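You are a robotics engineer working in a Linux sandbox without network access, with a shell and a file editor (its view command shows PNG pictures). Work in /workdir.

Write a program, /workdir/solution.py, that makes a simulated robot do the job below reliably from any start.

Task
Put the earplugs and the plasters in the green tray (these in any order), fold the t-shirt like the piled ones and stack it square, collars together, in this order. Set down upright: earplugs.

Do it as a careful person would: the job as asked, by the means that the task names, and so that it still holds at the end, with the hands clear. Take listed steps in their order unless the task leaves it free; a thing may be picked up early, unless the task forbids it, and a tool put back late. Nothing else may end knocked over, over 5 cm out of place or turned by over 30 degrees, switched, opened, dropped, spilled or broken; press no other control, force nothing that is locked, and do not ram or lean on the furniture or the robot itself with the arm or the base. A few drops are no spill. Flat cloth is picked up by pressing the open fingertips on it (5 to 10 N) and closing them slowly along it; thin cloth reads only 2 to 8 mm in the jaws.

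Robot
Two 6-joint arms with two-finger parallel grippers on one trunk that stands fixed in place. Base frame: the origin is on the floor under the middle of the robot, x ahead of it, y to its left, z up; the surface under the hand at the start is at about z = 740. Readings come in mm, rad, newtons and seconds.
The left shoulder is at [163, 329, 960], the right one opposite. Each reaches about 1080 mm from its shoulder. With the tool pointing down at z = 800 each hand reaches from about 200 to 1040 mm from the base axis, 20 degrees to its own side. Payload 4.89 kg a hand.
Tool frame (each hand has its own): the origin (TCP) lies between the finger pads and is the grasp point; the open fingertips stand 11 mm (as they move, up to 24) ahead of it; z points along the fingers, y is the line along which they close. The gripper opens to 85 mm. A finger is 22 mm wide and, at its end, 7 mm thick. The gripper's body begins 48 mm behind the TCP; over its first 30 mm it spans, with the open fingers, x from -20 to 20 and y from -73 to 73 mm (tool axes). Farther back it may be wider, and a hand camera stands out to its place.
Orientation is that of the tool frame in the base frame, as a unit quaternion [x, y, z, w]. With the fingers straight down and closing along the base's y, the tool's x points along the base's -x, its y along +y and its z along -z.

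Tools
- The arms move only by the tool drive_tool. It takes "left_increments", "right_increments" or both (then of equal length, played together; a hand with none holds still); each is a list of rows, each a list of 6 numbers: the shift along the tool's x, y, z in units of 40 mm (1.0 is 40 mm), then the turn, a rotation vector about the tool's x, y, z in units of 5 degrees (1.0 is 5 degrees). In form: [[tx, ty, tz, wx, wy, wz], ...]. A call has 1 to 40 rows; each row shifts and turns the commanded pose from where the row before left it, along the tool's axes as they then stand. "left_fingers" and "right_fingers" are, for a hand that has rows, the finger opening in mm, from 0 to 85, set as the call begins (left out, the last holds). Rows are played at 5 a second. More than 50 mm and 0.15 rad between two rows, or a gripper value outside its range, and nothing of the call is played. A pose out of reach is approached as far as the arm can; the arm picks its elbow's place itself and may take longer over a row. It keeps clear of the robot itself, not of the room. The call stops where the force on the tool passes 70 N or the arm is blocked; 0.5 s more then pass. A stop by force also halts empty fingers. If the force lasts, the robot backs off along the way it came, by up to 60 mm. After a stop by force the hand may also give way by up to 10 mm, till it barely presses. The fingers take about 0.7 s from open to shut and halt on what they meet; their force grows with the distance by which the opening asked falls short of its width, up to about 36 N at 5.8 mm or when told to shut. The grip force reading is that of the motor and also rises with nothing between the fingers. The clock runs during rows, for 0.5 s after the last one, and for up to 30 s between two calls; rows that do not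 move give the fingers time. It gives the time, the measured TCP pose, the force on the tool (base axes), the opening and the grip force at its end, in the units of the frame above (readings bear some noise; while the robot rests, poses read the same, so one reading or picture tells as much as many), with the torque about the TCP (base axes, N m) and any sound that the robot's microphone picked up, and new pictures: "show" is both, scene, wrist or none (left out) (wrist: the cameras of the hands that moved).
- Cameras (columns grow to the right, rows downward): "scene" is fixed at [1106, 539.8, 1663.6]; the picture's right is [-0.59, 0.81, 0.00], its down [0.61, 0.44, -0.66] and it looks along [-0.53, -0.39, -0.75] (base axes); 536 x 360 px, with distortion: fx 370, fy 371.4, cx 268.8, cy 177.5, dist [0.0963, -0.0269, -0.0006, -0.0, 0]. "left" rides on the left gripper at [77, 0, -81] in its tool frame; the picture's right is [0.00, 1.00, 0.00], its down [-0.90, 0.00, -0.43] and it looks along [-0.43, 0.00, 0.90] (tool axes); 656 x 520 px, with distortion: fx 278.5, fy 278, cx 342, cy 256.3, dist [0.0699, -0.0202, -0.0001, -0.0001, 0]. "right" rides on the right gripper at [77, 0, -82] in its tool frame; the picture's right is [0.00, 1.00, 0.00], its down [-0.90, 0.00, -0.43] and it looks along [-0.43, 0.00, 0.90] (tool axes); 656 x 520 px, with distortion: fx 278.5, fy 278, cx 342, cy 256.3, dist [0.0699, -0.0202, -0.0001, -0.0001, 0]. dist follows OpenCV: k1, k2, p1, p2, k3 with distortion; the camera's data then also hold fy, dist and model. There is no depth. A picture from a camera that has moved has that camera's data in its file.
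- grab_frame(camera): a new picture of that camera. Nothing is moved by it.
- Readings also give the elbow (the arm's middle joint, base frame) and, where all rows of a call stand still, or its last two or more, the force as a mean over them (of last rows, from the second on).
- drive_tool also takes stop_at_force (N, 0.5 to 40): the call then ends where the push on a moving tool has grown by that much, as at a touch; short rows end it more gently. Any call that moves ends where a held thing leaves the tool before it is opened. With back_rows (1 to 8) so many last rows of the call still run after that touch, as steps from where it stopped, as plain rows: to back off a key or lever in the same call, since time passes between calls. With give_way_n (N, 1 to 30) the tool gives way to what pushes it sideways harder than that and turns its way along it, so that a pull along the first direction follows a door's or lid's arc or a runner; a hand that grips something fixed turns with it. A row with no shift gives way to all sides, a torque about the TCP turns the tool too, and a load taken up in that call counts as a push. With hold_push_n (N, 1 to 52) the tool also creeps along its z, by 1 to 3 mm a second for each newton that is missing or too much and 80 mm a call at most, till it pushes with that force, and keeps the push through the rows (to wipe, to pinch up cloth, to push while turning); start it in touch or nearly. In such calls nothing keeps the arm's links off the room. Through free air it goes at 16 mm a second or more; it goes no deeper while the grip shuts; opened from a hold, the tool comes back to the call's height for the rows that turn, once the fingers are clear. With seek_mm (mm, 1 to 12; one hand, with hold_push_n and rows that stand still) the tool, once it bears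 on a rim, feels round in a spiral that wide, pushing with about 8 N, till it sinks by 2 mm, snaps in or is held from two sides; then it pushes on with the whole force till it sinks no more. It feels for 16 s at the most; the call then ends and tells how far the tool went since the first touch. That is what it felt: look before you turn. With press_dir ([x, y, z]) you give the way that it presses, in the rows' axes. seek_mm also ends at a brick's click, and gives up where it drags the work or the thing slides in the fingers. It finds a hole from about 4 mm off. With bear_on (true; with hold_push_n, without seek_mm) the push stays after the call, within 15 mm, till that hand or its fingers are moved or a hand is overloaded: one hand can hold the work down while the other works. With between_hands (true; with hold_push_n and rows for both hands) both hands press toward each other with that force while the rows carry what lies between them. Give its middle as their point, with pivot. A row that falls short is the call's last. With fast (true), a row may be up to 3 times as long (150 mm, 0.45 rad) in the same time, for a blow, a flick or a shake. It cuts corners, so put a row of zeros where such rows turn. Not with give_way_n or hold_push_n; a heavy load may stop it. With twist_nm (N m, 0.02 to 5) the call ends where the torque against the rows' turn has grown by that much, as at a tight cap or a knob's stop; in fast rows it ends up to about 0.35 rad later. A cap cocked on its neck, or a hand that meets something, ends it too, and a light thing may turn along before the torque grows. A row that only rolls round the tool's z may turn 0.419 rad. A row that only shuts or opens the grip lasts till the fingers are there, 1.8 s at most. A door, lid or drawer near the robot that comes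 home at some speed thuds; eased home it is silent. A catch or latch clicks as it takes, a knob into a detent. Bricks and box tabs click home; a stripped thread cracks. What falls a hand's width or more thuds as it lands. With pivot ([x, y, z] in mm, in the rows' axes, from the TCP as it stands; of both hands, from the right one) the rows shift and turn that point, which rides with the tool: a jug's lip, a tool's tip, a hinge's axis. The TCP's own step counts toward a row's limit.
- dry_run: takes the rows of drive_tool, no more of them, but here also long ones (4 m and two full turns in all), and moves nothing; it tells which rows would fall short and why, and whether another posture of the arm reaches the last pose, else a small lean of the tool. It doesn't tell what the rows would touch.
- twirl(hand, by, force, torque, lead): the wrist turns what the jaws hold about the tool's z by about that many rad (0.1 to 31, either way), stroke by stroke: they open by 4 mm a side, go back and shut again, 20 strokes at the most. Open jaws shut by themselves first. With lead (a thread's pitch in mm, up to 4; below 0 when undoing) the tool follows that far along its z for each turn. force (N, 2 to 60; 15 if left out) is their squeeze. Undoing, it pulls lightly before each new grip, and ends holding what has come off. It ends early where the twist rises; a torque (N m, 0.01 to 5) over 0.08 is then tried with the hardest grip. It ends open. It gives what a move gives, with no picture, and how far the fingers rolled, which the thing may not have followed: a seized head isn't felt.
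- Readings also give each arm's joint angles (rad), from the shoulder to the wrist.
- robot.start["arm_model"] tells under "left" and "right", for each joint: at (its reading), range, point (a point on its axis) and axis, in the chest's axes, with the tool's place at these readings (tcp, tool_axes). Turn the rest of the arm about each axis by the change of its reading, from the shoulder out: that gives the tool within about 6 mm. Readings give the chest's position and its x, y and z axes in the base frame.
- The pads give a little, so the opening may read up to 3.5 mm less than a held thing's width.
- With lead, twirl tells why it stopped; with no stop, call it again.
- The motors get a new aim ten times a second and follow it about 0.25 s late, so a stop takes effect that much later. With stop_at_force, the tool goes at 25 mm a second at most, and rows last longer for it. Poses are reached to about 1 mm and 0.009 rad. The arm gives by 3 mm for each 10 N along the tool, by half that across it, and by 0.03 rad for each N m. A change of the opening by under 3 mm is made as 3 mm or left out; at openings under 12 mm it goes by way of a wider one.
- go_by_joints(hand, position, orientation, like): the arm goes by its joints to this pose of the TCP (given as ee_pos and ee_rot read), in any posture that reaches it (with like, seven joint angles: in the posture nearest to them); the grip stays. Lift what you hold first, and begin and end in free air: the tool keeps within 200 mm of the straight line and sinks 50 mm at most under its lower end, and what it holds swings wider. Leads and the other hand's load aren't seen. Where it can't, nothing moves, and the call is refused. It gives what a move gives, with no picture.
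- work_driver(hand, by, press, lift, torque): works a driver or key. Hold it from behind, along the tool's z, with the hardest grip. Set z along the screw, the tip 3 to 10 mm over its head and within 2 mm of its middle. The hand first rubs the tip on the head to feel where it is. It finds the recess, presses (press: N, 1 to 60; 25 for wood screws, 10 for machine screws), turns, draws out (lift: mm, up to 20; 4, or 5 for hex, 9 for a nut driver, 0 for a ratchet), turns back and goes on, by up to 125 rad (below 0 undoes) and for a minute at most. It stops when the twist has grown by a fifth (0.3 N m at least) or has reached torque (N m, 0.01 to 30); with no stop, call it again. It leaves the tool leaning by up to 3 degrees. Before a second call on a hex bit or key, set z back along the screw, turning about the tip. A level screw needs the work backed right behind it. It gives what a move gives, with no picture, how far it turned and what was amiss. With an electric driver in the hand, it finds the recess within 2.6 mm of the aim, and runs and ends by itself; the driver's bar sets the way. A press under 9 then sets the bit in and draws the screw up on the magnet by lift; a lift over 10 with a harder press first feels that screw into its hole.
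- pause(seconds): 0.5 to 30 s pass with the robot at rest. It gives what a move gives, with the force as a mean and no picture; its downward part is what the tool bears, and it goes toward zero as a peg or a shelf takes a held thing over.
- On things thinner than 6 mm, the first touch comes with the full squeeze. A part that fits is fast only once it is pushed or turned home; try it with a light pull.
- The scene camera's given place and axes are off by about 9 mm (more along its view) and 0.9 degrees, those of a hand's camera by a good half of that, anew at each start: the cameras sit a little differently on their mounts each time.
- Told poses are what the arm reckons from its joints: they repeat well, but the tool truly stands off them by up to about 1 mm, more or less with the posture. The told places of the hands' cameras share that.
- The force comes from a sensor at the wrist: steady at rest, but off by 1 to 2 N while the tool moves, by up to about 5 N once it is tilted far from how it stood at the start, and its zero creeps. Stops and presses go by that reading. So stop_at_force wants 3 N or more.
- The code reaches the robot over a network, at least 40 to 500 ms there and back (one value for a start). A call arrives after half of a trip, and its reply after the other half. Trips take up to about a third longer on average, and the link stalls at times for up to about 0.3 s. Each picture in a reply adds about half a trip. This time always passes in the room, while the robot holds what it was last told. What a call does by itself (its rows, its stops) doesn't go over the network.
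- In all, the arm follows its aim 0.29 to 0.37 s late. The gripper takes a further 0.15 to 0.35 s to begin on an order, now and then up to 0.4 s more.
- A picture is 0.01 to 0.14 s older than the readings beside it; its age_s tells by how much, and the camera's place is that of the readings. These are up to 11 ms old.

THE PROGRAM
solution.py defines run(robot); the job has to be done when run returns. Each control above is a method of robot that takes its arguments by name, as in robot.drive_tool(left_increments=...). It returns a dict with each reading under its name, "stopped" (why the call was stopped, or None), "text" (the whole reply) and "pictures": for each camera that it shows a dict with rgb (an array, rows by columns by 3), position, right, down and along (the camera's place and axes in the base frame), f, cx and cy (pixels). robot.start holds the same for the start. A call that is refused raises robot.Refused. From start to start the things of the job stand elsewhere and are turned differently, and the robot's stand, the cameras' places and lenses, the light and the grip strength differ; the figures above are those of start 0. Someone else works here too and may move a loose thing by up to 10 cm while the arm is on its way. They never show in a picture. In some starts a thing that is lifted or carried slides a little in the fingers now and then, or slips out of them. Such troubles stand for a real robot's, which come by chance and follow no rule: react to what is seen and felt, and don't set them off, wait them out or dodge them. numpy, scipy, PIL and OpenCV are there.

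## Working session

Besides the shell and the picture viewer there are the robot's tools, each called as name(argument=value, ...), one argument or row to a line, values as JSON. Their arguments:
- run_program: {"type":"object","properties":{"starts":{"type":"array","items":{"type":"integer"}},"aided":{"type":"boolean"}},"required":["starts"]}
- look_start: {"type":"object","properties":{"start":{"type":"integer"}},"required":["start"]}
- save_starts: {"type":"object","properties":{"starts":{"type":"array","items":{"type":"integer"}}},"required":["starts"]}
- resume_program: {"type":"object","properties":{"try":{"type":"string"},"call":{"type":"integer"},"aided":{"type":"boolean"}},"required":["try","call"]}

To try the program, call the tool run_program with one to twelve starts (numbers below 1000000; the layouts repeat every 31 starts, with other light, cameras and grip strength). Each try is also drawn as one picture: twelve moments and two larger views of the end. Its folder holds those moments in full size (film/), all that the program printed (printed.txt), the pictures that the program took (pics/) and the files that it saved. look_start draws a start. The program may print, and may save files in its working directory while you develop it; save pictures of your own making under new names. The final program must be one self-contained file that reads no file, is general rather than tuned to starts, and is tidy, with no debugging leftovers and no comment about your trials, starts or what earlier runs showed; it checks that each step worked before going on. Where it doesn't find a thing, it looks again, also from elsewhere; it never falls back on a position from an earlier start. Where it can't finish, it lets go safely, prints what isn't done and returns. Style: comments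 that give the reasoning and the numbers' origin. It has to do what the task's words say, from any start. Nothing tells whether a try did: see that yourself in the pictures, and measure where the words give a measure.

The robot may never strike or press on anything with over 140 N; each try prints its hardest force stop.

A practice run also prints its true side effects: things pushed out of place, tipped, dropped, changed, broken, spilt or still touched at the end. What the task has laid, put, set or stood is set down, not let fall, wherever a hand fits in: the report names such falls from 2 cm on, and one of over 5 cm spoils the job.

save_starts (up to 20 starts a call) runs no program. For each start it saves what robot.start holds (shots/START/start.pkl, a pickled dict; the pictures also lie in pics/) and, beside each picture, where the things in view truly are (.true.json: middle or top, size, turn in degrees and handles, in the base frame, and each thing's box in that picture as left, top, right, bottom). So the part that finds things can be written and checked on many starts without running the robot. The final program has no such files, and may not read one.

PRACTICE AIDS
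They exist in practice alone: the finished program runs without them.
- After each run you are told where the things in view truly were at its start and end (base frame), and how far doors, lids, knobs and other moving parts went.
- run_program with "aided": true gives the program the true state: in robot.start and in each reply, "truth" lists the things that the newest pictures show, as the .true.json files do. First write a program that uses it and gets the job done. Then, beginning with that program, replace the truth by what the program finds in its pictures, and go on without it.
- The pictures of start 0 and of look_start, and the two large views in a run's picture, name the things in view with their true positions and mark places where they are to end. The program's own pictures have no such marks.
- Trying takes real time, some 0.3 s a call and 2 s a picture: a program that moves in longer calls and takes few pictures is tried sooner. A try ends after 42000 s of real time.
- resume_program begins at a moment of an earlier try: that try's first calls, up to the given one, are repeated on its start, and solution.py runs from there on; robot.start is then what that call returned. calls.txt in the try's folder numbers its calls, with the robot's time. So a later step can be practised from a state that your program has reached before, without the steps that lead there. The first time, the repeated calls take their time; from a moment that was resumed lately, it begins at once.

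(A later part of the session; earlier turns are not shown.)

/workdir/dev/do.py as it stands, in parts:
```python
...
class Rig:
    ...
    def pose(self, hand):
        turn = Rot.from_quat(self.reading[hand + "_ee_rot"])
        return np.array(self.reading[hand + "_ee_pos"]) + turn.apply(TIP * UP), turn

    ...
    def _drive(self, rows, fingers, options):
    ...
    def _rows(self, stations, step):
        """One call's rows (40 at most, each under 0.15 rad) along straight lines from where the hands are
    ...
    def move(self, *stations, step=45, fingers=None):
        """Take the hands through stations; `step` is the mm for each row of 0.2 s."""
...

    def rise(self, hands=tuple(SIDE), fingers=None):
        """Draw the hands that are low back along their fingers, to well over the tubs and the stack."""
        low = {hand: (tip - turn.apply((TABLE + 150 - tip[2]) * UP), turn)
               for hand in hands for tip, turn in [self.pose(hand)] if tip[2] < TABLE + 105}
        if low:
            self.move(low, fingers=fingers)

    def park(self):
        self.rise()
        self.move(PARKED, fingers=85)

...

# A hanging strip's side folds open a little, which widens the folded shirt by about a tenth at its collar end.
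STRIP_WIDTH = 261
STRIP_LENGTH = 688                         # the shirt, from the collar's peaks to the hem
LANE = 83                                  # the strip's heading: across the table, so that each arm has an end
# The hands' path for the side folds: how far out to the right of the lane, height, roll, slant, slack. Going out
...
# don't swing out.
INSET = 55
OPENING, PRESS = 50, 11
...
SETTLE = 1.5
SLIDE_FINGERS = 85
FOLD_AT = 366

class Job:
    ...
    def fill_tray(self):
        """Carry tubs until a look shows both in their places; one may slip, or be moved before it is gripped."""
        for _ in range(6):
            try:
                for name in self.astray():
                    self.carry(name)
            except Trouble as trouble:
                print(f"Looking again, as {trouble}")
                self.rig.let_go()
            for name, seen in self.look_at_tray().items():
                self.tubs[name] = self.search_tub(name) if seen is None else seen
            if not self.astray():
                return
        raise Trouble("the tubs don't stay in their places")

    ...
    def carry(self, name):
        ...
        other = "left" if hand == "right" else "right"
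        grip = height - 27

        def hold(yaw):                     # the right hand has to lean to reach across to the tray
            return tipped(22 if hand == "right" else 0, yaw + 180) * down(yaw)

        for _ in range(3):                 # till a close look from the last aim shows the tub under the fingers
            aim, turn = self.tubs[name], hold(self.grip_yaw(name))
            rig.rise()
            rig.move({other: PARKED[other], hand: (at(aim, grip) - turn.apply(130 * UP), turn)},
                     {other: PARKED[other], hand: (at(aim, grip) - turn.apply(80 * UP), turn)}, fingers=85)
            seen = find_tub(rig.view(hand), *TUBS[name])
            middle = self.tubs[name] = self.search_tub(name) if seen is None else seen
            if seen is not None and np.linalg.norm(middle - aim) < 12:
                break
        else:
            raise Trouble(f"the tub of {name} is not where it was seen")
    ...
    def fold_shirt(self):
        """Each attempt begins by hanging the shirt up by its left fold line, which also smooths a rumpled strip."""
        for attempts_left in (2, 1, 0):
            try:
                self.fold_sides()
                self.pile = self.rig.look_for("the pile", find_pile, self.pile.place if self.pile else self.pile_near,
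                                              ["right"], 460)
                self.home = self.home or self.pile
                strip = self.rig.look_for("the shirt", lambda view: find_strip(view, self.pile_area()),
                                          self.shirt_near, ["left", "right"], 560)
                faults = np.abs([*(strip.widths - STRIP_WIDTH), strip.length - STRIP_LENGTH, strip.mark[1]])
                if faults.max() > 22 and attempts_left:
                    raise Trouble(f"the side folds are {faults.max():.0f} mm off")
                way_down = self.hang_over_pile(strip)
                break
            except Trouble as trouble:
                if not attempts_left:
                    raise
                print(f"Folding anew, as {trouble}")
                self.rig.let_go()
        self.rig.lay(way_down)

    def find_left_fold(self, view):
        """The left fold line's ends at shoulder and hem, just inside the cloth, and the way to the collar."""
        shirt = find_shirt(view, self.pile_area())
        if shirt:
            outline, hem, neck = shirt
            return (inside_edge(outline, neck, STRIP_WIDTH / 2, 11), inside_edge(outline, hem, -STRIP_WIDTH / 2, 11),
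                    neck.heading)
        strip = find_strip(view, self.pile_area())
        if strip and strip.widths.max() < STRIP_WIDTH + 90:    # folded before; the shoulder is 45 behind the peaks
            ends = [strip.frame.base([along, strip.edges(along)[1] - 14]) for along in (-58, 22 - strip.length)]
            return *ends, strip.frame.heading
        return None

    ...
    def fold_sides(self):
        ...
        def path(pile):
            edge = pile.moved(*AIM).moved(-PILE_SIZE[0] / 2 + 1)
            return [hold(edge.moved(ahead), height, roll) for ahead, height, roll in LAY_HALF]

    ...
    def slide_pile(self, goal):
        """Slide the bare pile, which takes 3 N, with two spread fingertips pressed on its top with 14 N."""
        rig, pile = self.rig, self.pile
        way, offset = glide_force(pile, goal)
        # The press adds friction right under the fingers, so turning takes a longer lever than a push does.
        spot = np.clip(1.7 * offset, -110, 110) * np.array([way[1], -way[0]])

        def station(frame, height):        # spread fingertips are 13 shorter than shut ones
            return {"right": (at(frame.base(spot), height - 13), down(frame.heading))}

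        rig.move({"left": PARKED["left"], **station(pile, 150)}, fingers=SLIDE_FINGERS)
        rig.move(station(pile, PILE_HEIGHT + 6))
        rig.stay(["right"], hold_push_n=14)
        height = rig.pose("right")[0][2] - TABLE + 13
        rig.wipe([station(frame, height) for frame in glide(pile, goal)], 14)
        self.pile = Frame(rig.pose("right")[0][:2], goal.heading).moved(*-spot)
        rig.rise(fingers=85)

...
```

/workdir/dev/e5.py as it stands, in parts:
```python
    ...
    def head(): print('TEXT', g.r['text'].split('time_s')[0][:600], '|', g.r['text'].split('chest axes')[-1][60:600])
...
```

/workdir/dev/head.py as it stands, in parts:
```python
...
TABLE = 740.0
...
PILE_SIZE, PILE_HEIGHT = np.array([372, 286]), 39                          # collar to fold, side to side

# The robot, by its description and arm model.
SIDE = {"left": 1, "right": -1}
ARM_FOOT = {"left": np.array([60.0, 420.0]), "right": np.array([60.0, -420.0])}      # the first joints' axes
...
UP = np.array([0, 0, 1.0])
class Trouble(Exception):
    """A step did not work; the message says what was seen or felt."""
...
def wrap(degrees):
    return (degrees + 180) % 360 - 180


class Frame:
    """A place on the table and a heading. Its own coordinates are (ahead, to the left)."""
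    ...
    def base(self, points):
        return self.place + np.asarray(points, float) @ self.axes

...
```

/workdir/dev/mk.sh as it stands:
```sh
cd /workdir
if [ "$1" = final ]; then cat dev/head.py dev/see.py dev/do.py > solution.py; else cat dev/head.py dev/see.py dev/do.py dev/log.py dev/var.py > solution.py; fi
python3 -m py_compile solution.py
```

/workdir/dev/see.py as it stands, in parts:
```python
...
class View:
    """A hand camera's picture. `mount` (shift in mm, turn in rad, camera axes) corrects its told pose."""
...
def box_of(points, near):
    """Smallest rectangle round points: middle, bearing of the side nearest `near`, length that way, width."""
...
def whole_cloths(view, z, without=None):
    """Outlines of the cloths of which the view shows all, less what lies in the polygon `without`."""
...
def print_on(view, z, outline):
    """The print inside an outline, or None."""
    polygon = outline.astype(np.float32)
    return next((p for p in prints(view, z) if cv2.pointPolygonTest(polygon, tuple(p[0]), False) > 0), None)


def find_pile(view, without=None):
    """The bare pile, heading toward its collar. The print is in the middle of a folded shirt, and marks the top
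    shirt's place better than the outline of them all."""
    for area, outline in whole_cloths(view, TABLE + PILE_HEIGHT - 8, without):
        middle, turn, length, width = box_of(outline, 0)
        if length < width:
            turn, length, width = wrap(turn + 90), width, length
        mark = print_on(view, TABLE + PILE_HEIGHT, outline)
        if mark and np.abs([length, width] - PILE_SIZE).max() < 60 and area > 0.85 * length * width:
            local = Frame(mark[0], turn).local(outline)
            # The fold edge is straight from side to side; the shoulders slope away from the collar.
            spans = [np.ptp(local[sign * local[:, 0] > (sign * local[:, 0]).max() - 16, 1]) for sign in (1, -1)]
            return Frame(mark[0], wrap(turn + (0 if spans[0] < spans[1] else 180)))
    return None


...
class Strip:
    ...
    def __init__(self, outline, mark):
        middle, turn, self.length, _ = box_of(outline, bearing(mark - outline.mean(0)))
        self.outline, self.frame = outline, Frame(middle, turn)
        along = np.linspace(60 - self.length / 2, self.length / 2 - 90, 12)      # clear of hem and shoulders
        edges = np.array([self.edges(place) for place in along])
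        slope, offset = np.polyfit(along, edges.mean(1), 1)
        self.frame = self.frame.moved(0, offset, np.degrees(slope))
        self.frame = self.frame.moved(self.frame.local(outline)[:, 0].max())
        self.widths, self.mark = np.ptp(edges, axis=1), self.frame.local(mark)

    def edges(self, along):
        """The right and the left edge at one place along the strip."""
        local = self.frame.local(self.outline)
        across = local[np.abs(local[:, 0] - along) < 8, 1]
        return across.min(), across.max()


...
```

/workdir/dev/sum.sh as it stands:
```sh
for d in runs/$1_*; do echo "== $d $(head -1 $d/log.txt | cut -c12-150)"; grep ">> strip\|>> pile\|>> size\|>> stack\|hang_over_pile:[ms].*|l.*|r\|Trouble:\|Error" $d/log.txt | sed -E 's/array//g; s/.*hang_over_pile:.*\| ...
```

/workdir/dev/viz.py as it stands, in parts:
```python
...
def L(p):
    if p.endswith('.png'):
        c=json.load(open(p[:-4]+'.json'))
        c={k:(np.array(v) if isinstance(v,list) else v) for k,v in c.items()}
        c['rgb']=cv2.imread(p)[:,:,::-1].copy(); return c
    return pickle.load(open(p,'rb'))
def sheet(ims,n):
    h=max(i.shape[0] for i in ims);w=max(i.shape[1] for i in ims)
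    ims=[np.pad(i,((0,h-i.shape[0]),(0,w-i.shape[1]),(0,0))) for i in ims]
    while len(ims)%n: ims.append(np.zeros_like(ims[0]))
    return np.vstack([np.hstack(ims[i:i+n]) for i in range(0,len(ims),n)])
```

run_program(
  starts=[141,142,145,124,146,144],
  aided=true,
)

```text
start 141: the program ran to its end; ended at 260 s after 106 calls; force stops 0; side effects: none; picture: runs/022_start141/film.png
truly, at the start (base frame, mm): earplugs middle [760.0, 483.0, 766.0], turned -32.0 degrees; green tray top [548.0, 410.0, 744.0], turned -90.0 degrees; plasters middle [726.0, -245.0, 762.0], turned -84.0 degrees; orange t-shirt middle [757.0, 71.0, 750.0], its own corners (two of the hem, then the upper outer ends) [[500.0, 256.0, 742.0], [524.0, -218.0, 750.0], [897.0, -243.0, 743.0], [821.0, 438.0, 766.0]], the middle of its top edge [985.0, 114.0, 742.0], 70% lying open; green tray middle [548.0, 410.0, 755.0], turned -90.0 degrees
truly, at the end (base frame, mm): earplugs middle [548.0, 443.0, 770.0], turned -33.0 degrees; green tray top [548.0, 410.0, 744.0], turned -90.0 degrees; plasters middle [548.0, 377.0, 766.0], turned -69.0 degrees; orange t-shirt middle [663.0, -469.0, 791.0], its own corners (two of the hem, then the upper outer ends) [[803.0, -387.0, 788.0], [794.0, -545.0, 792.0], [788.0, -559.0, 797.0], [732.0, -421.0, 785.0]], the middle of its top edge [843.0, -409.0, 781.0], 32% lying open; green tray middle [548.0, 410.0, 755.0], turned -90.0 degrees; folded orange t-shirt middle [681.0, -466.0, 769.0], turned -80.0 degrees; folded orange t-shirt middle [682.0, -455.0, 749.0], turned -79.0 degrees
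Folding anew, as stopped in row 3 (right hand): the held thing left the tool; the commanded pose is now the measured one
Folding anew, as the side folds are 25 mm off
Not done: the t-shirt is not folded and stacked neatly, as the folded shirt is 54 mm off the pile's size or place.

start 142: the program ran to its end; ended at 202 s after 88 calls; force stops 0; side effects: none; picture: runs/022_start142/film.png
truly, at the start (base frame, mm): earplugs middle [676.0, 514.0, 766.0], turned 172.0 degrees; green tray top [548.0, 410.0, 744.0], turned -90.0 degrees; plasters middle [680.0, -244.0, 762.0], turned -90.0 degrees; orange t-shirt middle [757.0, 71.0, 750.0], its own corners (two of the hem, then the upper outer ends) [[500.0, 256.0, 742.0], [524.0, -218.0, 750.0], [897.0, -243.0, 743.0], [821.0, 438.0, 766.0]], the middle of its top edge [985.0, 114.0, 742.0], 70% lying open; green tray middle [548.0, 410.0, 755.0], turned -90.0 degrees; folded orange t-shirt middle [703.0, -475.0, 769.0], turned -91.0 degrees; folded orange t-shirt middle [708.0, -485.0, 749.0], turned -93.0 degrees
truly, at the end (base frame, mm): earplugs middle [548.0, 445.0, 770.0], turned -172.0 degrees; green tray top [548.0, 410.0, 744.0], turned -90.0 degrees; plasters middle [548.0, 375.0, 766.0], turned -94.0 degrees; orange t-shirt middle [678.0, -468.0, 793.0], its own corners (two of the hem, then the upper outer ends) [[825.0, -406.0, 787.0], [804.0, -520.0, 784.0], [764.0, -464.0, 784.0], [764.0, -504.0, 807.0]], the middle of its top edge [858.0, -474.0, 781.0], 28% lying open; green tray middle [548.0, 410.0, 755.0], turned -90.0 degrees; folded orange t-shirt middle [691.0, -469.0, 769.0], turned -93.0 degrees; folded orange t-shirt middle [686.0, -460.0, 749.0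], turned -87.0 degrees

start 145: the program ran to its end; ended at 286 s after 112 calls; force stops 0; side effects: none; picture: runs/022_start145/film.png
truly, at the start (base frame, mm): earplugs middle [643.0, 449.0, 766.0], turned -155.0 degrees; green tray top [498.0, 360.0, 744.0], turned -90.0 degrees; plasters middle [662.0, -286.0, 762.0], turned -94.0 degrees; orange t-shirt middle [707.0, 21.0, 750.0], its own corners (two of the hem, then the upper outer ends) [[450.0, 206.0, 742.0], [474.0, -268.0, 750.0], [847.0, -293.0, 743.0], [771.0, 388.0, 766.0]], the middle of its top edge [935.0, 64.0, 742.0], 70% lying open; green tray middle [498.0, 360.0, 755.0], turned -90.0 degrees
truly, at the end (base frame, mm): earplugs middle [499.0, 394.0, 770.0], turned -156.0 degrees; green tray top [498.0, 360.0, 744.0], turned -90.0 degrees; plasters middle [497.0, 326.0, 766.0], turned -109.0 degrees; orange t-shirt middle [640.0, -513.0, 790.0], its own corners (two of the hem, then the upper outer ends) [[806.0, -436.0, 781.0], [736.0, -618.0, 793.0], [731.0, -621.0, 797.0], [720.0, -558.0, 799.0]], the middle of its top edge [828.0, -527.0, 781.0], 32% lying open; folded orange t-shirt middle [662.0, -509.0, 749.0], turned -98.0 degrees; green tray middle [498.0, 360.0, 755.0], turned -90.0 degrees
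Folding anew, as stopped in row 3 (right hand): the held thing left the tool; the commanded pose is now the measured one
Folding anew, as the side folds are 29 mm off
Not done: the t-shirt is not folded and stacked neatly, as the folded shirt is 52 mm off the pile's size or place.

start 124: the program ran to its end; ended at 284 s after 108 calls; force stops 0; side effects: none; picture: runs/022_start124/film.png
truly, at the start (base frame, mm): earplugs middle [814.0, 331.0, 766.0], turned -122.0 degrees; green tray top [598.0, 210.0, 744.0], turned -90.0 degrees; plasters middle [726.0, -457.0, 762.0], turned -109.0 degrees; orange t-shirt middle [807.0, -129.0, 750.0], its own corners (two of the hem, then the upper outer ends) [[550.0, 56.0, 742.0], [574.0, -418.0, 750.0], [947.0, -443.0, 743.0], [871.0, 238.0, 766.0]], the middle of its top edge [1035.0, -86.0, 742.0], 70% lying open; green tray middle [598.0, 210.0, 755.0], turned -90.0 degrees
truly, at the end (base frame, mm): earplugs middle [600.0, 242.0, 770.0], turned -123.0 degrees; green tray top [598.0, 210.0, 744.0], turned -90.0 degrees; plasters middle [599.0, 177.0, 766.0], turned -110.0 degrees; orange t-shirt middle [778.0, -675.0, 793.0], its own corners (two of the hem, then the upper outer ends) [[920.0, -581.0, 789.0], [864.0, -736.0, 787.0], [882.0, -682.0, 787.0], [867.0, -656.0, 786.0]], the middle of its top edge [958.0, -631.0, 781.0], 30% lying open
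Folding anew, as stopped in row 3 (right hand): the held thing left the tool; the commanded pose is now the measured one
Folding anew, as the side folds are 27 mm off
Not done: the t-shirt is not folded and stacked neatly, as the folded shirt is 33 mm off the pile's size or place.

start 146: the program ran to its end; ended at 243 s after 100 calls; force stops 0; side effects: none; picture: runs/022_start146/film.png
truly, at the start (base frame, mm): earplugs middle [836.0, 356.0, 766.0], turned 14.0 degrees; green tray top [598.0, 210.0, 744.0], turned -90.0 degrees; plasters middle [797.0, -430.0, 762.0], turned -80.0 degrees; orange t-shirt middle [807.0, -129.0, 750.0], its own corners (two of the hem, then the upper outer ends) [[550.0, 56.0, 742.0], [574.0, -418.0, 750.0], [947.0, -443.0, 743.0], [871.0, 238.0, 766.0]], the middle of its top edge [1035.0, -86.0, 742.0], 70% lying open; green tray middle [598.0, 210.0, 755.0], turned -90.0 degrees
truly, at the end (base frame, mm): earplugs middle [598.0, 242.0, 770.0], turned 12.0 degrees; green tray top [598.0, 210.0, 744.0], turned -90.0 degrees; plasters middle [598.0, 176.0, 766.0], turned -61.0 degrees; orange t-shirt middle [833.0, 147.0, 746.0], its own corners (two of the hem, then the upper outer ends) [[726.0, -215.0, 742.0], [833.0, -201.0, 742.0], [870.0, 304.0, 741.0], [936.0, 305.0, 748.0]], the middle of its top edge [841.0, 454.0, 742.0], 54% lying open; folded orange t-shirt middle [760.0, -680.0, 769.0], turned -77.0 degrees
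Folding anew, as stopped in row 3 (right hand): the held thing left the tool; the commanded pose is now the measured one
Folding anew, as the side folds are 25 mm off
Not done: the t-shirt is not folded and stacked neatly, as stopped in row 3 (right hand): the held thing left the tool; the commanded pose is now the measured one.

start 144: the program ran to its end; ended at 240 s after 97 calls; force stops 0; side effects: wj pile was pushed out of place; picture: runs/022_start144/film.png
truly, at the start (base frame, mm): earplugs middle [745.0, 254.0, 766.0], turned -95.0 degrees; green tray top [598.0, 260.0, 744.0], turned -90.0 degrees; plasters middle [672.0, -421.0, 762.0], turned -100.0 degrees; orange t-shirt middle [807.0, -79.0, 750.0], its own corners (two of the hem, then the upper outer ends) [[550.0, 106.0, 742.0], [574.0, -367.0, 750.0], [947.0, -393.0, 743.0], [871.0, 289.0, 766.0]], the middle of its top edge [1035.0, -36.0, 742.0], 70% lying open; green tray middle [598.0, 260.0, 755.0], turned -90.0 degrees
truly, at the end (base frame, mm): earplugs middle [598.0, 295.0, 770.0], turned -80.0 degrees; green tray top [598.0, 260.0, 744.0], turned -90.0 degrees; plasters middle [598.0, 225.0, 766.0], turned -100.0 degrees; orange t-shirt middle [822.0, 156.0, 746.0], its own corners (two of the hem, then the upper outer ends) [[723.0, -200.0, 742.0], [833.0, -200.0, 742.0], [852.0, 295.0, 741.0], [908.0, 332.0, 753.0]], the middle of its top edge [840.0, 462.0, 742.0], 55% lying open; folded orange t-shirt middle [656.0, -429.0, 769.0], turned 86.0 degrees; folded orange t-shirt middle [652.0, -415.0, 749.0], turned 83.0 degrees
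Folding anew, as stopped in row 3 (right hand): the held thing left the tool; the commanded pose is now the measured one
Folding anew, as stopped in row 3 (right hand): the held thing left the tool; the commanded pose is now the measured one
Not done: the t-shirt is not folded and stacked neatly, as the right hand stopped short of [ 398. -390. 1200.].
Not done: the pile is not back in its place, as the right hand stopped short of [ 398. -390. 1180.].
Not done: the tray is not filled, as the left hand stopped short of [ 553.  261. 1000.].
Not done: the hands are not parked, as the right hand stopped short of [ 480. -560. 1070.].
```

```bash
cd /workdir; bash dev/sum.sh 022; python3 dev/pk2.py 022
```

```text
== runs/022_start124 {'INSET': 62}
pile [ 801.8 -683.6] 9.5;strip [872.5 449.2] 82.7 len 687.1 w [258 257 260 260 258 259] mark [-168.6 8.5];pile [ 672. -466.4] 29.2;strip [875.9 462.5] 82.0 len 691.2 w [281 280 274 280 281 284] mark [-169.8 26.2];pile [ 671.9 -465.8] 29.7;strip [873.6 465.9] 82.5 len 692.3 w [273 277 279 280 274 279] mark [-172.1 38.1];w50.5w50.0;w50.5w50.0;w4.3w5.9;w7.3w5.1;size [374.8 319.3] over [ 0.6 22.7] [ 2.3 10.5] print [15.1 33.4] 2.0;stack [ 668.3 -429.2] 31.8;stack [ 805.6 -642.8] 10.5;
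== runs/022_start141 {}
pile [ 680.6 -469.6] 5.6;strip [798.8 505.8] 83.0 len 688.5 w [266 266 264 264 259 261] mark [-170.7 8.3];pile [ 671.1 -418.4] 21.8;strip [807.8 516.5] 82.0 len 690.8 w [277 283 278 277 277 279] mark [-172.3 25.1];pile [ 670. -416.8] 21.3;strip [809.1 514.3] 81.5 len 693.8 w [296 303 295 290 281 276] mark [-174.9 37.5];w50.4w50.4;w50.4w50.4;w5.9w6.7;w4.5w6.4;size [378.7 340.3] over [ 0. 19.3] [ 6.7 35. ] print [ 6.7 27.9] -0.3;stack [ 666.2 -388.2] 21.0;stack [ 684.6 -436.1] 8.8;
== runs/022_start142 {'INSET': 62}
pile [ 706. -475.3] -1.5;strip [802.2 500.1] 82.8 len 688.6 w [270 265 264 263 260 257] mark [-172.2 -1.2];pile [ 669. -428.7] 27.9;w50.4w50.4;w50.4w50.4;w3.9w7.3;w6.5w6.5;size [368.8 287.8] over [-5.9 1.2] [2.7 0.6] print [ 8.5 -6.5] -2.5;stack [ 679.8 -430.3] 25.4;stack [ 663.5 -399.2] 15.6;stack [ 706.2 -474.3] -5.4;
== runs/022_start144 {'INSET': 62, 'OPENING': 60}
pile [ 740.4 -631.5] 0.0;strip [865.4 460.6] 82.9 len 684.0 w [255 256 255 256 258 262] mark [-169.9 -1.9];pile [ 668.9 -457. ] -144.6;strip [870.4 470.8] 81.8 len 687.5 w [275 275 276 277 274 275] mark [-172.2 15.7];pile [ 642.6 -428.6] -171.1;strip [864.7 473.1] 82.5 len 690.1 w [287 291 291 286 282 278] mark [-175. 26.3];
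== runs/022_start145 {}
pile [ 663.1 -525.5] -11.3;strip [761.3 503.9] 82.3 len 690.8 w [273 276 274 276 269 260] mark [-172.5 11.2];pile [ 669. -429.] 23.2;strip [761.5 517.3] 82.1 len 690.1 w [280 290 290 290 288 289] mark [-172.9 23.6];pile [ 668.7 -429.5] 22.6;strip [765.7 514.3] 81.2 len 691.6 w [303 307 302 295 289 283] mark [-177.4 38.5];w50.4w50.4;w50.4w50.4;w6.6w6.6;w6.3w6.3;size [375.5 338.2] over [-3.6 26.8] [ 7.2 25.3] print [ 6.9 30.5] -1.1;stack [ 663.4 -398.7] 21.5;stack [ 642.2 -366.8] 10.4;stack [ 673. -487.3] -13.1;
== runs/022_start146 {}
pile [ 762.9 -687.8] 13.0;strip [873.5 450.2] 82.8 len 684.1 w [264 259 260 256 257 259] mark [-167.6 5.1];pile [ 676.4 -465.2] 21.8;strip [878.3 462.7] 81.7 len 689.4 w [275 279 275 277 274 271] mark [-170.8 24.5];pile [ 676.6 -465.1] 20.9;strip [878.8 464.3] 81.7 len 689.3 w [282 288 284 282 272 274] mark [-173.5 36.6];stack [ 759.8 -680.6] 12.6;
```

View /workdir/v/a.png

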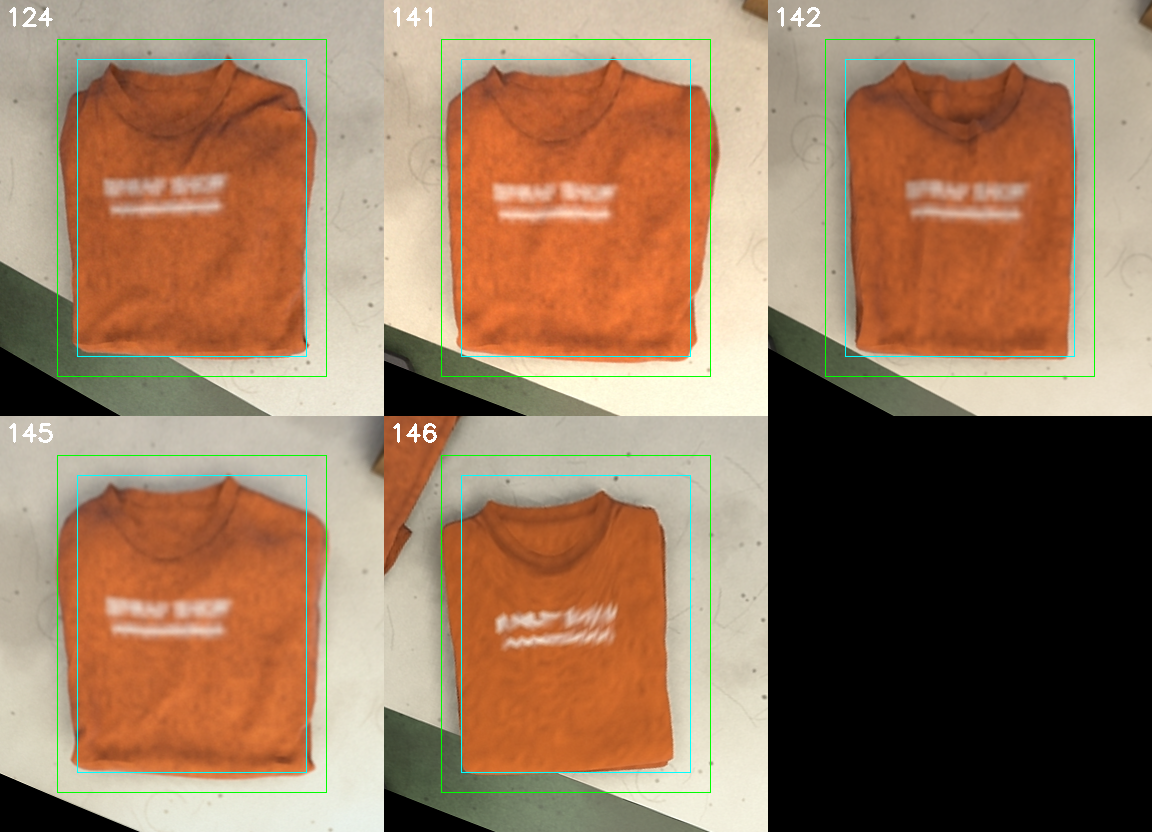

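```bash
cd /workdir; grep -A1 "slide_pile" runs/022_start142/log.txt | cut -c1-180; echo; grep  "slide_pile" runs/022_start141/log.txt | cut -c1-180; echo; tail -32 runs/022_start144/log.txt | cut -c1-330;  python3 - <<'E'
import sys,re; sys.path.insert(0,'dev')
from viz import *
t=open('runs/022_start144/log.txt').read()
ms=list(re.finditer(r'#(\d+) view (\w+)\n>> pile',t))
ims=[L(f'runs/022_start144/v{int(m[1]):03d}_{m[2]}.pkl')['rgb'][:,:,::-1] for m in ms[1:3]]
cv2.imwrite('v/a.png',sheet(ims,2))
E
```

```text
#51 t114 r1089 slide_pile:move |l [479,558,1069] F[0,0,0] w85.3 |r [807,-434,877] F[0,0,1] w85.3  
#52 t116 r1094 slide_pile:move |r [807,-430,772] F[0,-1,1] w85.3  
#53 t117 r1098 slide_pile:stay |r [808,-430,764] F[-1,-1,6] w85.5  
#54 t120 r1120 slide_pile:wipe |r [732,-337,762] F[6,-3,14] w86.1  
#55 t122 r1129 slide_pile:move |r [728,-335,884] F[-1,0,1] w85.3  
#56 t125 r1139 look:move |l [480,561,1070] F[0,0,0] w85.3 |r [625,-428,1200] F[0,0,1] w85.3  

#49 t114 r1040 slide_pile:move |l [482,560,1068] F[0,0,0] w85.1 |r [791,-461,877] F[1,0,-1] w85.1  
#50 t116 r1043 slide_pile:move |r [791,-461,773] F[0,0,0] w85.1  
#51 t117 r1046 slide_pile:stay |r [791,-461,763] F[0,0,4] w85.1  
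#52 t120 r1059 slide_pile:wipe |r [768,-367,761] F[4,-6,14] w86.5  
#53 t121 r1063 slide_pile:move |r [765,-363,851] F[0,0,-1] w85.1 stopped in row 3 (right hand): the held thing left the tool; the commanded pose is now the [('stopped in row 3 (rig

#69 t174 r1920 slide_pile:move |l [481,560,1069] F[0,-1,0] w85.1 |r [693,-564,877] F[-1,0,-1] w84.8  
#70 t176 r1923 slide_pile:move |r [693,-565,772] F[0,0,0] w84.8  
#71 t177 r1927 slide_pile:stay |r [693,-565,763] F[-1,-1,5] w85.5  
#72 t183 r1961 slide_pile:wipe |r [654,-326,756] F[6,1,16] w87.1  
#73 t185 r1967 slide_pile:move |r [650,-326,850] F[0,0,-1] w84.8 stopped in row 3 (right hand): the held thing left the tool; the commanded pose is now the [('stopped in row 3 (right hand)', 'the held thing left the tool; the commanded pose is now the measured one')]
#74 t188 r1977 look:move |l [480,560,1070] F[0,-1,0] w85.1 |r [644,23,1309] F[-1,0,-1] w84.8  
#75 view right
>> the shirt (array([735.9, 430.6]), array([ 651.8, -166.6]), 82.0209933343966)
#76 t192 r1986 fold_sides:move |l [696,432,889] F[0,-1,1] w85.1 |r [613,-167,890] F[0,0,0] w84.8  
#77 t194 r1999 fold_sides:move |l [736,430,750] F[0,-1,0] w45.2 |r [651,-166,745] F[0,0,1] w44.9  
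#78 t195 r2040 fold_sides:stay |l [736,432,747] F[0,-2,2] w45.2 |r [652,-166,742] F[-1,0,4] w45.2  
#79 t198 r2150 fold_sides:stay |l [737,432,749] F[1,-3,6] w5.0 |r [653,-166,744] F[0,1,8] w3.6  
#80 t202 r2302 fold_sides:move |l [720,438,1303] F[0,-3,0] w4.3 |r [648,-172,1302] F[-2,2,-2] w3.6  
#81 t204 r2366 fold_sides:feel |l [721,443,1305] F[0,-5,0] w4.3 |r [645,-179,1304] F[-1,3,-1] w3.6 stopped in row 5 (left hand): the force on the tool changed by as much as was asked; the c [('stopped in row 5 (left hand)', "the force on the tool changed by as much as was asked; the commanded pose now lies on the row's line, as 
#82 t212 r2752 fold_sides:move |l [736,432,757] F[1,-2,0] w4.3 |r [664,-176,758] F[0,1,0] w3.6  
#83 t214 r2813 fold_sides:stay |l [736,432,757] F[1,-1,1] w35.3 |r [663,-176,758] F[0,0,-1] w34.6  
#84 t217 r2855 look:move |l [699,375,869] F[0,-1,0] w35.3 |r [628,-171,886] F[-1,0,-1] w34.6  
#85 t221 r2871 look:move |l [481,559,1071] F[0,0,0] w85.1 |r [624,-433,1200] F[0,0,0] w85.1  
#86 view right
>> pile [ 642.6 -428.6] -171.1
#87 t224 r2887 look:move |l [684,148,1292] F[-1,0,0] w85.1 |r [479,-560,1071] F[1,-1,1] w85.1  
#88 view left
>> strip [864.7 473.1] 82.5 len 690.1 w [287 291 291 286 282 278] mark [-175.    26.3]
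#89 t230 r2909 slide_pile:move |l [480,560,1068] F[0,-1,0] w85.1 |r [534,-407,877] F[0,0,1] w85.1  
#90 t232 r2916 slide_pile:move |r [535,-406,772] F[-1,0,0] w85.1  
#91 t233 r2922 slide_pile:stay |r [535,-406,763] F[-1,-1,3] w85.1  
#92 t234 r2933 slide_pile:wipe |r [552,-381,762] F[-3,-4,11] w85.5  [('right hand out of reach, approached as far as the arm can', 'row 3 (row 3: joint 6 at its end (1 is at the shoulder); short by 4.0 mm and 0.035 rad)')]
#93 t236 r2942 slide_pile:move |r [552,-379,886] F[-1,0,-1] w85.1  
#94 t237 r2948 look:move |l [480,559,1069] F[0,0,0] w85.1 |r [552,-379,886] F[-1,0,0] w85.1  [('right hand out of reach, approached as far as the arm can', 'row 1 (row 1: joint 6 at its end (1 is at the shoulder); short by 16.0 mm and 0.14 rad)')]
#95 t238 r2952 look:move |l [480,560,1069] F[0,0,0] w85.1 |r [551,-380,887] F[0,0,0] w85.1  [('right hand out of reach, approached as far as the arm can', 'row 1 (row 1: joint 6 at its end (1 is at the shoulder); short by 14.0 mm and 0.14 rad)')]
#96 t239 r2957 look:move |l [483,546,1066] F[0,0,0] w85.1 |r [550,-383,887] F[-1,0,0] w85.1  [('right hand out of reach, approached as far as the arm can', 'row 1 (row 1: joint 6 at its end (1 is at the shoulder); short by 11.0 mm and 0.14 rad)')]
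#97 t240 r2961 park:move |l [483,546,1066] F[0,0,0] w85.1 |r [550,-383,888] F[0,0,0] w85.1  [('right hand out of reach, approached as far as the arm can', 'row 1 (row 1: joint 6 at its end (1 is at the shoulder); short by 11.0 mm and 0.14 rad)')]
```

View /workdir/v/a.png

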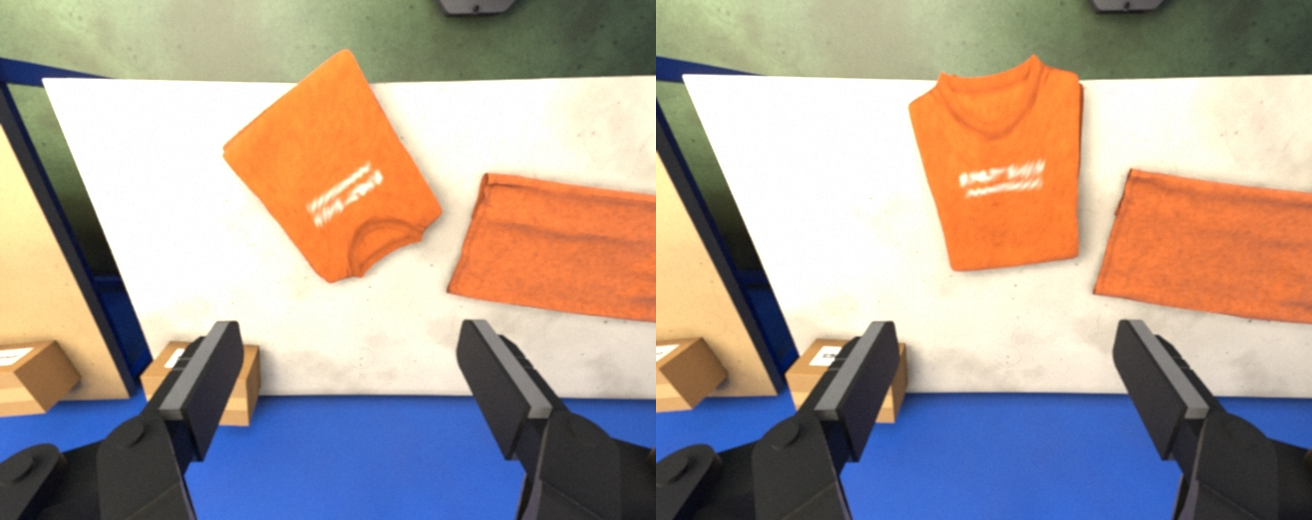

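```bash
cd /workdir; python3 - <<'E'
def edit(f,*pairs):
    s=open(f).read()
    for a,b in pairs:
        assert s.count(a)==1,(s.count(a),a)
        s=s.replace(a,b)
    open(f,'w').write(s)
edit('dev/see.py',('''    """The bare pile, heading toward its collar. The print is in the middle of a folded shirt, and marks the top
    shirt's place better than the outline of them all."""
    for area, outline in whole_cloths(view, TABLE + PILE_HEIGHT - 8, without):
        middle, turn, length, width = box_of(outline, 0)
        if length < width:
            turn, length, width = wrap(turn + 90), width, length
        mark = print_on(view, TABLE + PILE_HEIGHT, outline)
        if mark and np.abs([length, width] - PILE_SIZE).max() < 60 and area > 0.85 * length * width:
            local = Frame(mark[0], turn).local(outline)
            # The fold edge is straight from side to side; the shoulders slope away from the collar.
            spans = [np.ptp(local[sign * local[:, 0] > (sign * local[:, 0]).max() - 16, 1]) for sign in (1, -1)]
            return Frame(mark[0], wrap(turn + (0 if spans[0] < spans[1] else 180)))
    return None
''','''    """The bare pile, heading toward its collar. The print is in the middle of a folded shirt, and marks the top
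    shirt's place better than the outline of them all."""
    for area, outline in whole_cloths(view, TABLE + PILE_HEIGHT - 8, without):
        mark = print_on(view, TABLE + PILE_HEIGHT, outline)
        if mark:
            _, turn, length, width = box_of(outline, mark[1] % 180 - 90)
            pile = Frame(mark[0], turn)
            # The collar has to be at the far end, where the shoulders leave the outline 25 short of the fold's 186.
            corners = pile.local(outline)[np.abs(pile.local(outline)[:, 1]) > 110, 0]
            if (np.abs([length, width] - PILE_SIZE).max() < 60 and area > 0.85 * length * width
                    and corners.max() < -corners.min()):
                return pile
    return None
'''),
('''        self.widths, self.mark = np.ptp(edges, axis=1), self.frame.local(mark)
''','''        self.widths, self.mark = np.ptp(edges, axis=1), self.frame.local(mark)
        self.fault = np.abs([*(self.widths - STRIP_WIDTH), self.length - SHIRT_LENGTH, self.mark[1]]).max()
'''))
edit('dev/head.py',('''
# The robot, by''','''SHIRT_LENGTH = 688                         # from the collar's peaks to the hem
# The width to fold the sides in to. They open by about a tenth again while the shirt hangs for the half fold.
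STRIP_WIDTH = 261

# The robot, by'''))
edit('dev/do.py',('''# A hanging strip's side folds open a little, which widens the folded shirt by about a tenth at its collar end.
STRIP_WIDTH = 261
STRIP_LENGTH = 688                         # the shirt, from the collar's peaks to the hem
''',''),
('''        low = {hand: (tip - turn.apply((TABLE + 150 - tip[2]) * UP), turn)
               for hand in hands for tip, turn in [self.pose(hand)] if tip[2] < TABLE + 105}
        if low:
            self.move(low, fingers=fingers)
''','''        for _ in range(3):                 # the robot stops once if it takes what the fingers touched for a load
            low = {hand: (tip - turn.apply((TABLE + 150 - tip[2]) * UP), turn)
                   for hand in hands for tip, turn in [self.pose(hand)] if tip[2] < TABLE + 105}
            if not low:
                return
            self._drive(self._rows([low], 45)[0], None, {})
        raise Trouble("a hand doesn't come up")
'''),
('def rise(self, hands=tuple(SIDE), fingers=None):','def rise(self, hands=tuple(SIDE)):'),
('rig.rise(fingers=85)','rig.rise()'),
('fingers=SLIDE_FINGERS','fingers=85'),('SLIDE_FINGERS = 85\n',''),
('''        """Each attempt begins by hanging the shirt up by its left fold line, which also smooths a rumpled strip."""
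        for attempts_left in (2, 1, 0):
            try:
                self.fold_sides()
''','''        """Fold the sides, and halve the strip onto the pile. A strip that is too uneven to make a neat shirt is
        hung up by its left fold once more, which smooths it."""
        strip = None
        for attempts_left in (3, 2, 1, 0):
            try:
                if strip is None or strip.fault > 28:
                    self.fold_sides()
'''),
('''                faults = np.abs([*(strip.widths - STRIP_WIDTH), strip.length - STRIP_LENGTH, strip.mark[1]])
                if faults.max() > 22 and attempts_left:
                    raise Trouble(f"the side folds are {faults.max():.0f} mm off")
''','''                if strip.fault > 28 and attempts_left > 1:
                    raise Trouble(f"the side folds are {strip.fault:.0f} mm off")
'''),
('print(f"Folding anew, as {trouble}")','print(f"Looking again, as {trouble}")'),
('''            ends = [strip.frame.base([along, strip.edges(along)[1] - 14]) for along in (-58, 22 - strip.length)]
''','''            ends = [strip.frame.base([along, min(strip.edges(along)[1] - 8, strip.mark[1] + STRIP_WIDTH / 2)])
                    for along in (-58, 22 - strip.length)]
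'''),
('INSET = 55','INSET = 62'))
E
cat > dev/t7.py <<'E'
import sys,glob,re,os,time; sys.path.insert(0,'dev')
from viz import L
exec(open('dev/head.py').read()+open('dev/see.py').read())
np.set_printoptions(precision=0,suppress=True,linewidth=200)
def V(p):
    c=L(p); return View(c,c['hand'],c['mount'])
out=[]
for d in sorted(glob.glob('runs/01[89]_*')+glob.glob('runs/02[12]_*')):
    t=open(d+'/log.txt').read()
    for m in re.finditer(r'#(\d+) view (\w+)\n>> pile \[\s*(\S+)\s+(\S+)\s*\] (\S+)',t):
        v=V(f'{d}/v{int(m[1]):03d}_{m[2]}.pkl'); p=find_pile(v)
        if p is None: print(d,m[1],'NONE',m[3],m[4],m[5]); continue
        o=[o for a,o in whole_cloths(v,TABLE+31) if np.linalg.norm(o.mean(0)-p.place)<60][0]
        l=p.local(o); c=l[np.abs(l[:,1])>110,0]; mk=print_on(v,TABLE+39,o)
        out.append((c.max(),-c.min(),p.heading-float(m[5]),mk[1]%180-90-p.heading,*np.ptp(l,axis=0)))
        if abs(p.heading-float(m[5]))>1.5: print(d,m[1],p.heading,m[5])
out=np.array(out); np.set_printoptions(precision=1); print(len(out),out.min(0),np.median(out,0),out.max(0),sep='\n')
E
python3 dev/t7.py
```

```text
runs/022_start144 66 35.44571304321289 -144.6
runs/022_start144 86 NONE 642.6 -428.6 -171.1
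56
[146.4 183.7  -0.   -1.6 354.9 282.7]
[149.4 187.1  -0.   -0.2 357.6 285. ]
[152.3 190.6 180.    1.5 361.4 287.9]
```

```bash
cd /workdir; sed -i "s/where the shoulders leave the outline 25 short of the fold's 186./where the sloping shoulders end 150 from the print, not 186./" dev/see.py; cat > dev/var.py <<'E'
VARIANTS = {147: dict(), 148: dict(INSET=68), 149: dict(), 150: dict(INSET=68), 152: dict(), 157: dict()}
E
bash dev/mk.sh
```

```text
(no output)
```

run_program(
  starts=[147,148,149,150,152,157],
  aided=true,
)

```text
start 147: the program ran to its end; ended at 192 s after 80 calls; force stops 0; side effects: none; picture: runs/023_start147/film.png
truly, at the start (base frame, mm): earplugs middle [717.0, 363.0, 766.0], turned 160.0 degrees; green tray top [598.0, 260.0, 744.0], turned -90.0 degrees; plasters middle [666.0, -406.0, 762.0], turned -87.0 degrees; orange t-shirt middle [807.0, -79.0, 750.0], its own corners (two of the hem, then the upper outer ends) [[550.0, 106.0, 742.0], [574.0, -368.0, 750.0], [947.0, -393.0, 743.0], [871.0, 288.0, 766.0]], the middle of its top edge [1035.0, -36.0, 742.0], 70% lying open; green tray middle [598.0, 260.0, 755.0], turned -90.0 degrees; folded orange t-shirt middle [767.0, -609.0, 769.0], turned -93.0 degrees; folded orange t-shirt middle [772.0, -622.0, 749.0], turned -96.0 degrees
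truly, at the end (base frame, mm): earplugs middle [599.0, 293.0, 770.0], turned 171.0 degrees; green tray top [598.0, 260.0, 744.0], turned -90.0 degrees; plasters middle [599.0, 227.0, 766.0], turned -101.0 degrees; orange t-shirt middle [747.0, -602.0, 793.0], its own corners (two of the hem, then the upper outer ends) [[894.0, -567.0, 792.0], [870.0, -655.0, 786.0], [825.0, -615.0, 784.0], [834.0, -659.0, 809.0]], the middle of its top edge [932.0, -635.0, 781.0], 29% lying open; folded orange t-shirt middle [757.0, -603.0, 769.0], turned -95.0 degrees; folded orange t-shirt middle [759.0, -587.0, 749.0], turned -91.0 degrees

start 148: the program ran to its end; ended at 187 s after 78 calls; force stops 0; side effects: none; picture: runs/023_start148/film.png
truly, at the start (base frame, mm): earplugs middle [723.0, 258.0, 766.0], turned 158.0 degrees; green tray top [598.0, 260.0, 744.0], turned -90.0 degrees; plasters middle [729.0, -393.0, 762.0], turned -81.0 degrees; orange t-shirt middle [807.0, -79.0, 750.0], its own corners (two of the hem, then the upper outer ends) [[550.0, 106.0, 742.0], [574.0, -368.0, 750.0], [947.0, -393.0, 743.0], [871.0, 288.0, 766.0]], the middle of its top edge [1035.0, -36.0, 742.0], 70% lying open; green tray middle [598.0, 260.0, 755.0], turned -90.0 degrees
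truly, at the end (base frame, mm): earplugs middle [598.0, 293.0, 770.0], turned -157.0 degrees; green tray top [598.0, 260.0, 744.0], turned -90.0 degrees; plasters middle [599.0, 227.0, 766.0], turned -78.0 degrees; orange t-shirt middle [771.0, -614.0, 794.0], its own corners (two of the hem, then the upper outer ends) [[912.0, -621.0, 792.0], [884.0, -673.0, 790.0], [856.0, -653.0, 798.0], [839.0, -688.0, 812.0]], the middle of its top edge [949.0, -651.0, 781.0], 28% lying open; folded orange t-shirt middle [787.0, -614.0, 769.0], turned -104.0 degrees

start 149: the program ran to its end; ended at 222 s after 101 calls; force stops 0; side effects: none; picture: runs/023_start149/film.png
truly, at the start (base frame, mm): earplugs middle [705.0, 341.0, 766.0], turned -52.0 degrees; green tray top [548.0, 210.0, 744.0], turned -90.0 degrees; plasters middle [711.0, -462.0, 762.0], turned -89.0 degrees; orange t-shirt middle [757.0, -129.0, 750.0], its own corners (two of the hem, then the upper outer ends) [[500.0, 56.0, 742.0], [524.0, -418.0, 750.0], [897.0, -443.0, 743.0], [821.0, 238.0, 766.0]], the middle of its top edge [985.0, -86.0, 742.0], 70% lying open; green tray middle [548.0, 210.0, 755.0], turned -90.0 degrees
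truly, at the end (base frame, mm): earplugs middle [548.0, 245.0, 770.0], turned -51.0 degrees; green tray top [548.0, 210.0, 744.0], turned -90.0 degrees; plasters middle [547.0, 176.0, 766.0], turned -89.0 degrees; orange t-shirt middle [693.0, -690.0, 794.0], its own corners (two of the hem, then the upper outer ends) [[823.0, -618.0, 787.0], [788.0, -726.0, 786.0], [784.0, -679.0, 788.0], [799.0, -687.0, 804.0]], the middle of its top edge [875.0, -686.0, 781.0], 29% lying open; folded orange t-shirt middle [706.0, -688.0, 769.0], turned -88.0 degrees; folded orange t-shirt middle [713.0, -666.0, 749.0], turned -89.0 degrees
Looking again, as the jaws read 0.0 mm where the earplugs should be

start 150: the program ran to its end; ended at 183 s after 78 calls; force stops 0; side effects: none; picture: runs/023_start150/film.png
truly, at the start (base frame, mm): earplugs middle [713.0, 360.0, 766.0], turned -65.0 degrees; green tray top [548.0, 360.0, 744.0], turned -90.0 degrees; plasters middle [720.0, -275.0, 762.0], turned -86.0 degrees; orange t-shirt middle [757.0, 21.0, 750.0], its own corners (two of the hem, then the upper outer ends) [[500.0, 206.0, 742.0], [524.0, -268.0, 750.0], [897.0, -293.0, 743.0], [821.0, 388.0, 766.0]], the middle of its top edge [985.0, 64.0, 742.0], 70% lying open; green tray middle [548.0, 360.0, 755.0], turned -90.0 degrees
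truly, at the end (base frame, mm): earplugs middle [549.0, 394.0, 770.0], turned -65.0 degrees; green tray top [548.0, 360.0, 744.0], turned -90.0 degrees; plasters middle [547.0, 327.0, 766.0], turned -117.0 degrees; orange t-shirt middle [684.0, -512.0, 793.0], its own corners (two of the hem, then the upper outer ends) [[826.0, -449.0, 785.0], [800.0, -548.0, 795.0], [772.0, -513.0, 784.0], [791.0, -521.0, 801.0]], the middle of its top edge [865.0, -534.0, 781.0], 28% lying open; folded orange t-shirt middle [696.0, -511.0, 769.0], turned -91.0 degrees; folded orange t-shirt middle [699.0, -496.0, 749.0], turned -86.0 degrees; green tray middle [548.0, 360.0, 755.0], turned -90.0 degrees

start 152: the program ran to its end; ended at 183 s after 78 calls; force stops 0; side effects: none; picture: runs/023_start152/film.png
truly, at the start (base frame, mm): earplugs middle [697.0, 383.0, 766.0], turned 60.0 degrees; green tray top [548.0, 410.0, 744.0], turned -90.0 degrees; plasters middle [740.0, -246.0, 762.0], turned -66.0 degrees; orange t-shirt middle [757.0, 71.0, 750.0], its own corners (two of the hem, then the upper outer ends) [[500.0, 256.0, 742.0], [524.0, -217.0, 750.0], [897.0, -243.0, 743.0], [821.0, 439.0, 766.0]], the middle of its top edge [985.0, 114.0, 742.0], 70% lying open; green tray middle [548.0, 410.0, 755.0], turned -90.0 degrees
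truly, at the end (base frame, mm): earplugs middle [549.0, 444.0, 770.0], turned 31.0 degrees; green tray top [548.0, 410.0, 744.0], turned -90.0 degrees; plasters middle [548.0, 375.0, 766.0], turned -52.0 degrees; orange t-shirt middle [724.0, -477.0, 792.0], its own corners (two of the hem, then the upper outer ends) [[845.0, -384.0, 790.0], [869.0, -515.0, 786.0], [801.0, -461.0, 789.0], [825.0, -484.0, 790.0]], the middle of its top edge [909.0, -459.0, 781.0], 29% lying open; green tray middle [548.0, 410.0, 755.0], turned -90.0 degrees; folded orange t-shirt middle [734.0, -476.0, 769.0], turned -81.0 degrees; folded orange t-shirt middle [722.0, -467.0, 749.0], turned -76.0 degrees

start 157: the program ran to its end; ended at 178 s after 78 calls; force stops 0; side effects: none; picture: runs/023_start157/film.png
truly, at the start (base frame, mm): earplugs middle [642.0, 412.0, 766.0], turned 82.0 degrees; green tray top [498.0, 310.0, 744.0], turned -90.0 degrees; plasters middle [718.0, -364.0, 762.0], turned -105.0 degrees; orange t-shirt middle [707.0, -29.0, 750.0], its own corners (two of the hem, then the upper outer ends) [[450.0, 156.0, 742.0], [474.0, -318.0, 750.0], [847.0, -343.0, 743.0], [771.0, 338.0, 766.0]], the middle of its top edge [935.0, 14.0, 742.0], 70% lying open; green tray middle [498.0, 310.0, 755.0], turned -90.0 degrees
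truly, at the end (base frame, mm): earplugs middle [497.0, 343.0, 770.0], turned 81.0 degrees; green tray top [498.0, 310.0, 744.0], turned -90.0 degrees; plasters middle [498.0, 277.0, 766.0], turned -90.0 degrees; orange t-shirt middle [629.0, -574.0, 794.0], its own corners (two of the hem, then the upper outer ends) [[751.0, -498.0, 789.0], [738.0, -596.0, 784.0], [722.0, -568.0, 786.0], [734.0, -572.0, 804.0]], the middle of its top edge [812.0, -570.0, 781.0], 28% lying open; folded orange t-shirt middle [644.0, -573.0, 769.0], turned -84.0 degrees; folded orange t-shirt middle [649.0, -575.0, 749.0], turned -87.0 degrees; green tray middle [498.0, 310.0, 755.0], turned -90.0 degrees
```

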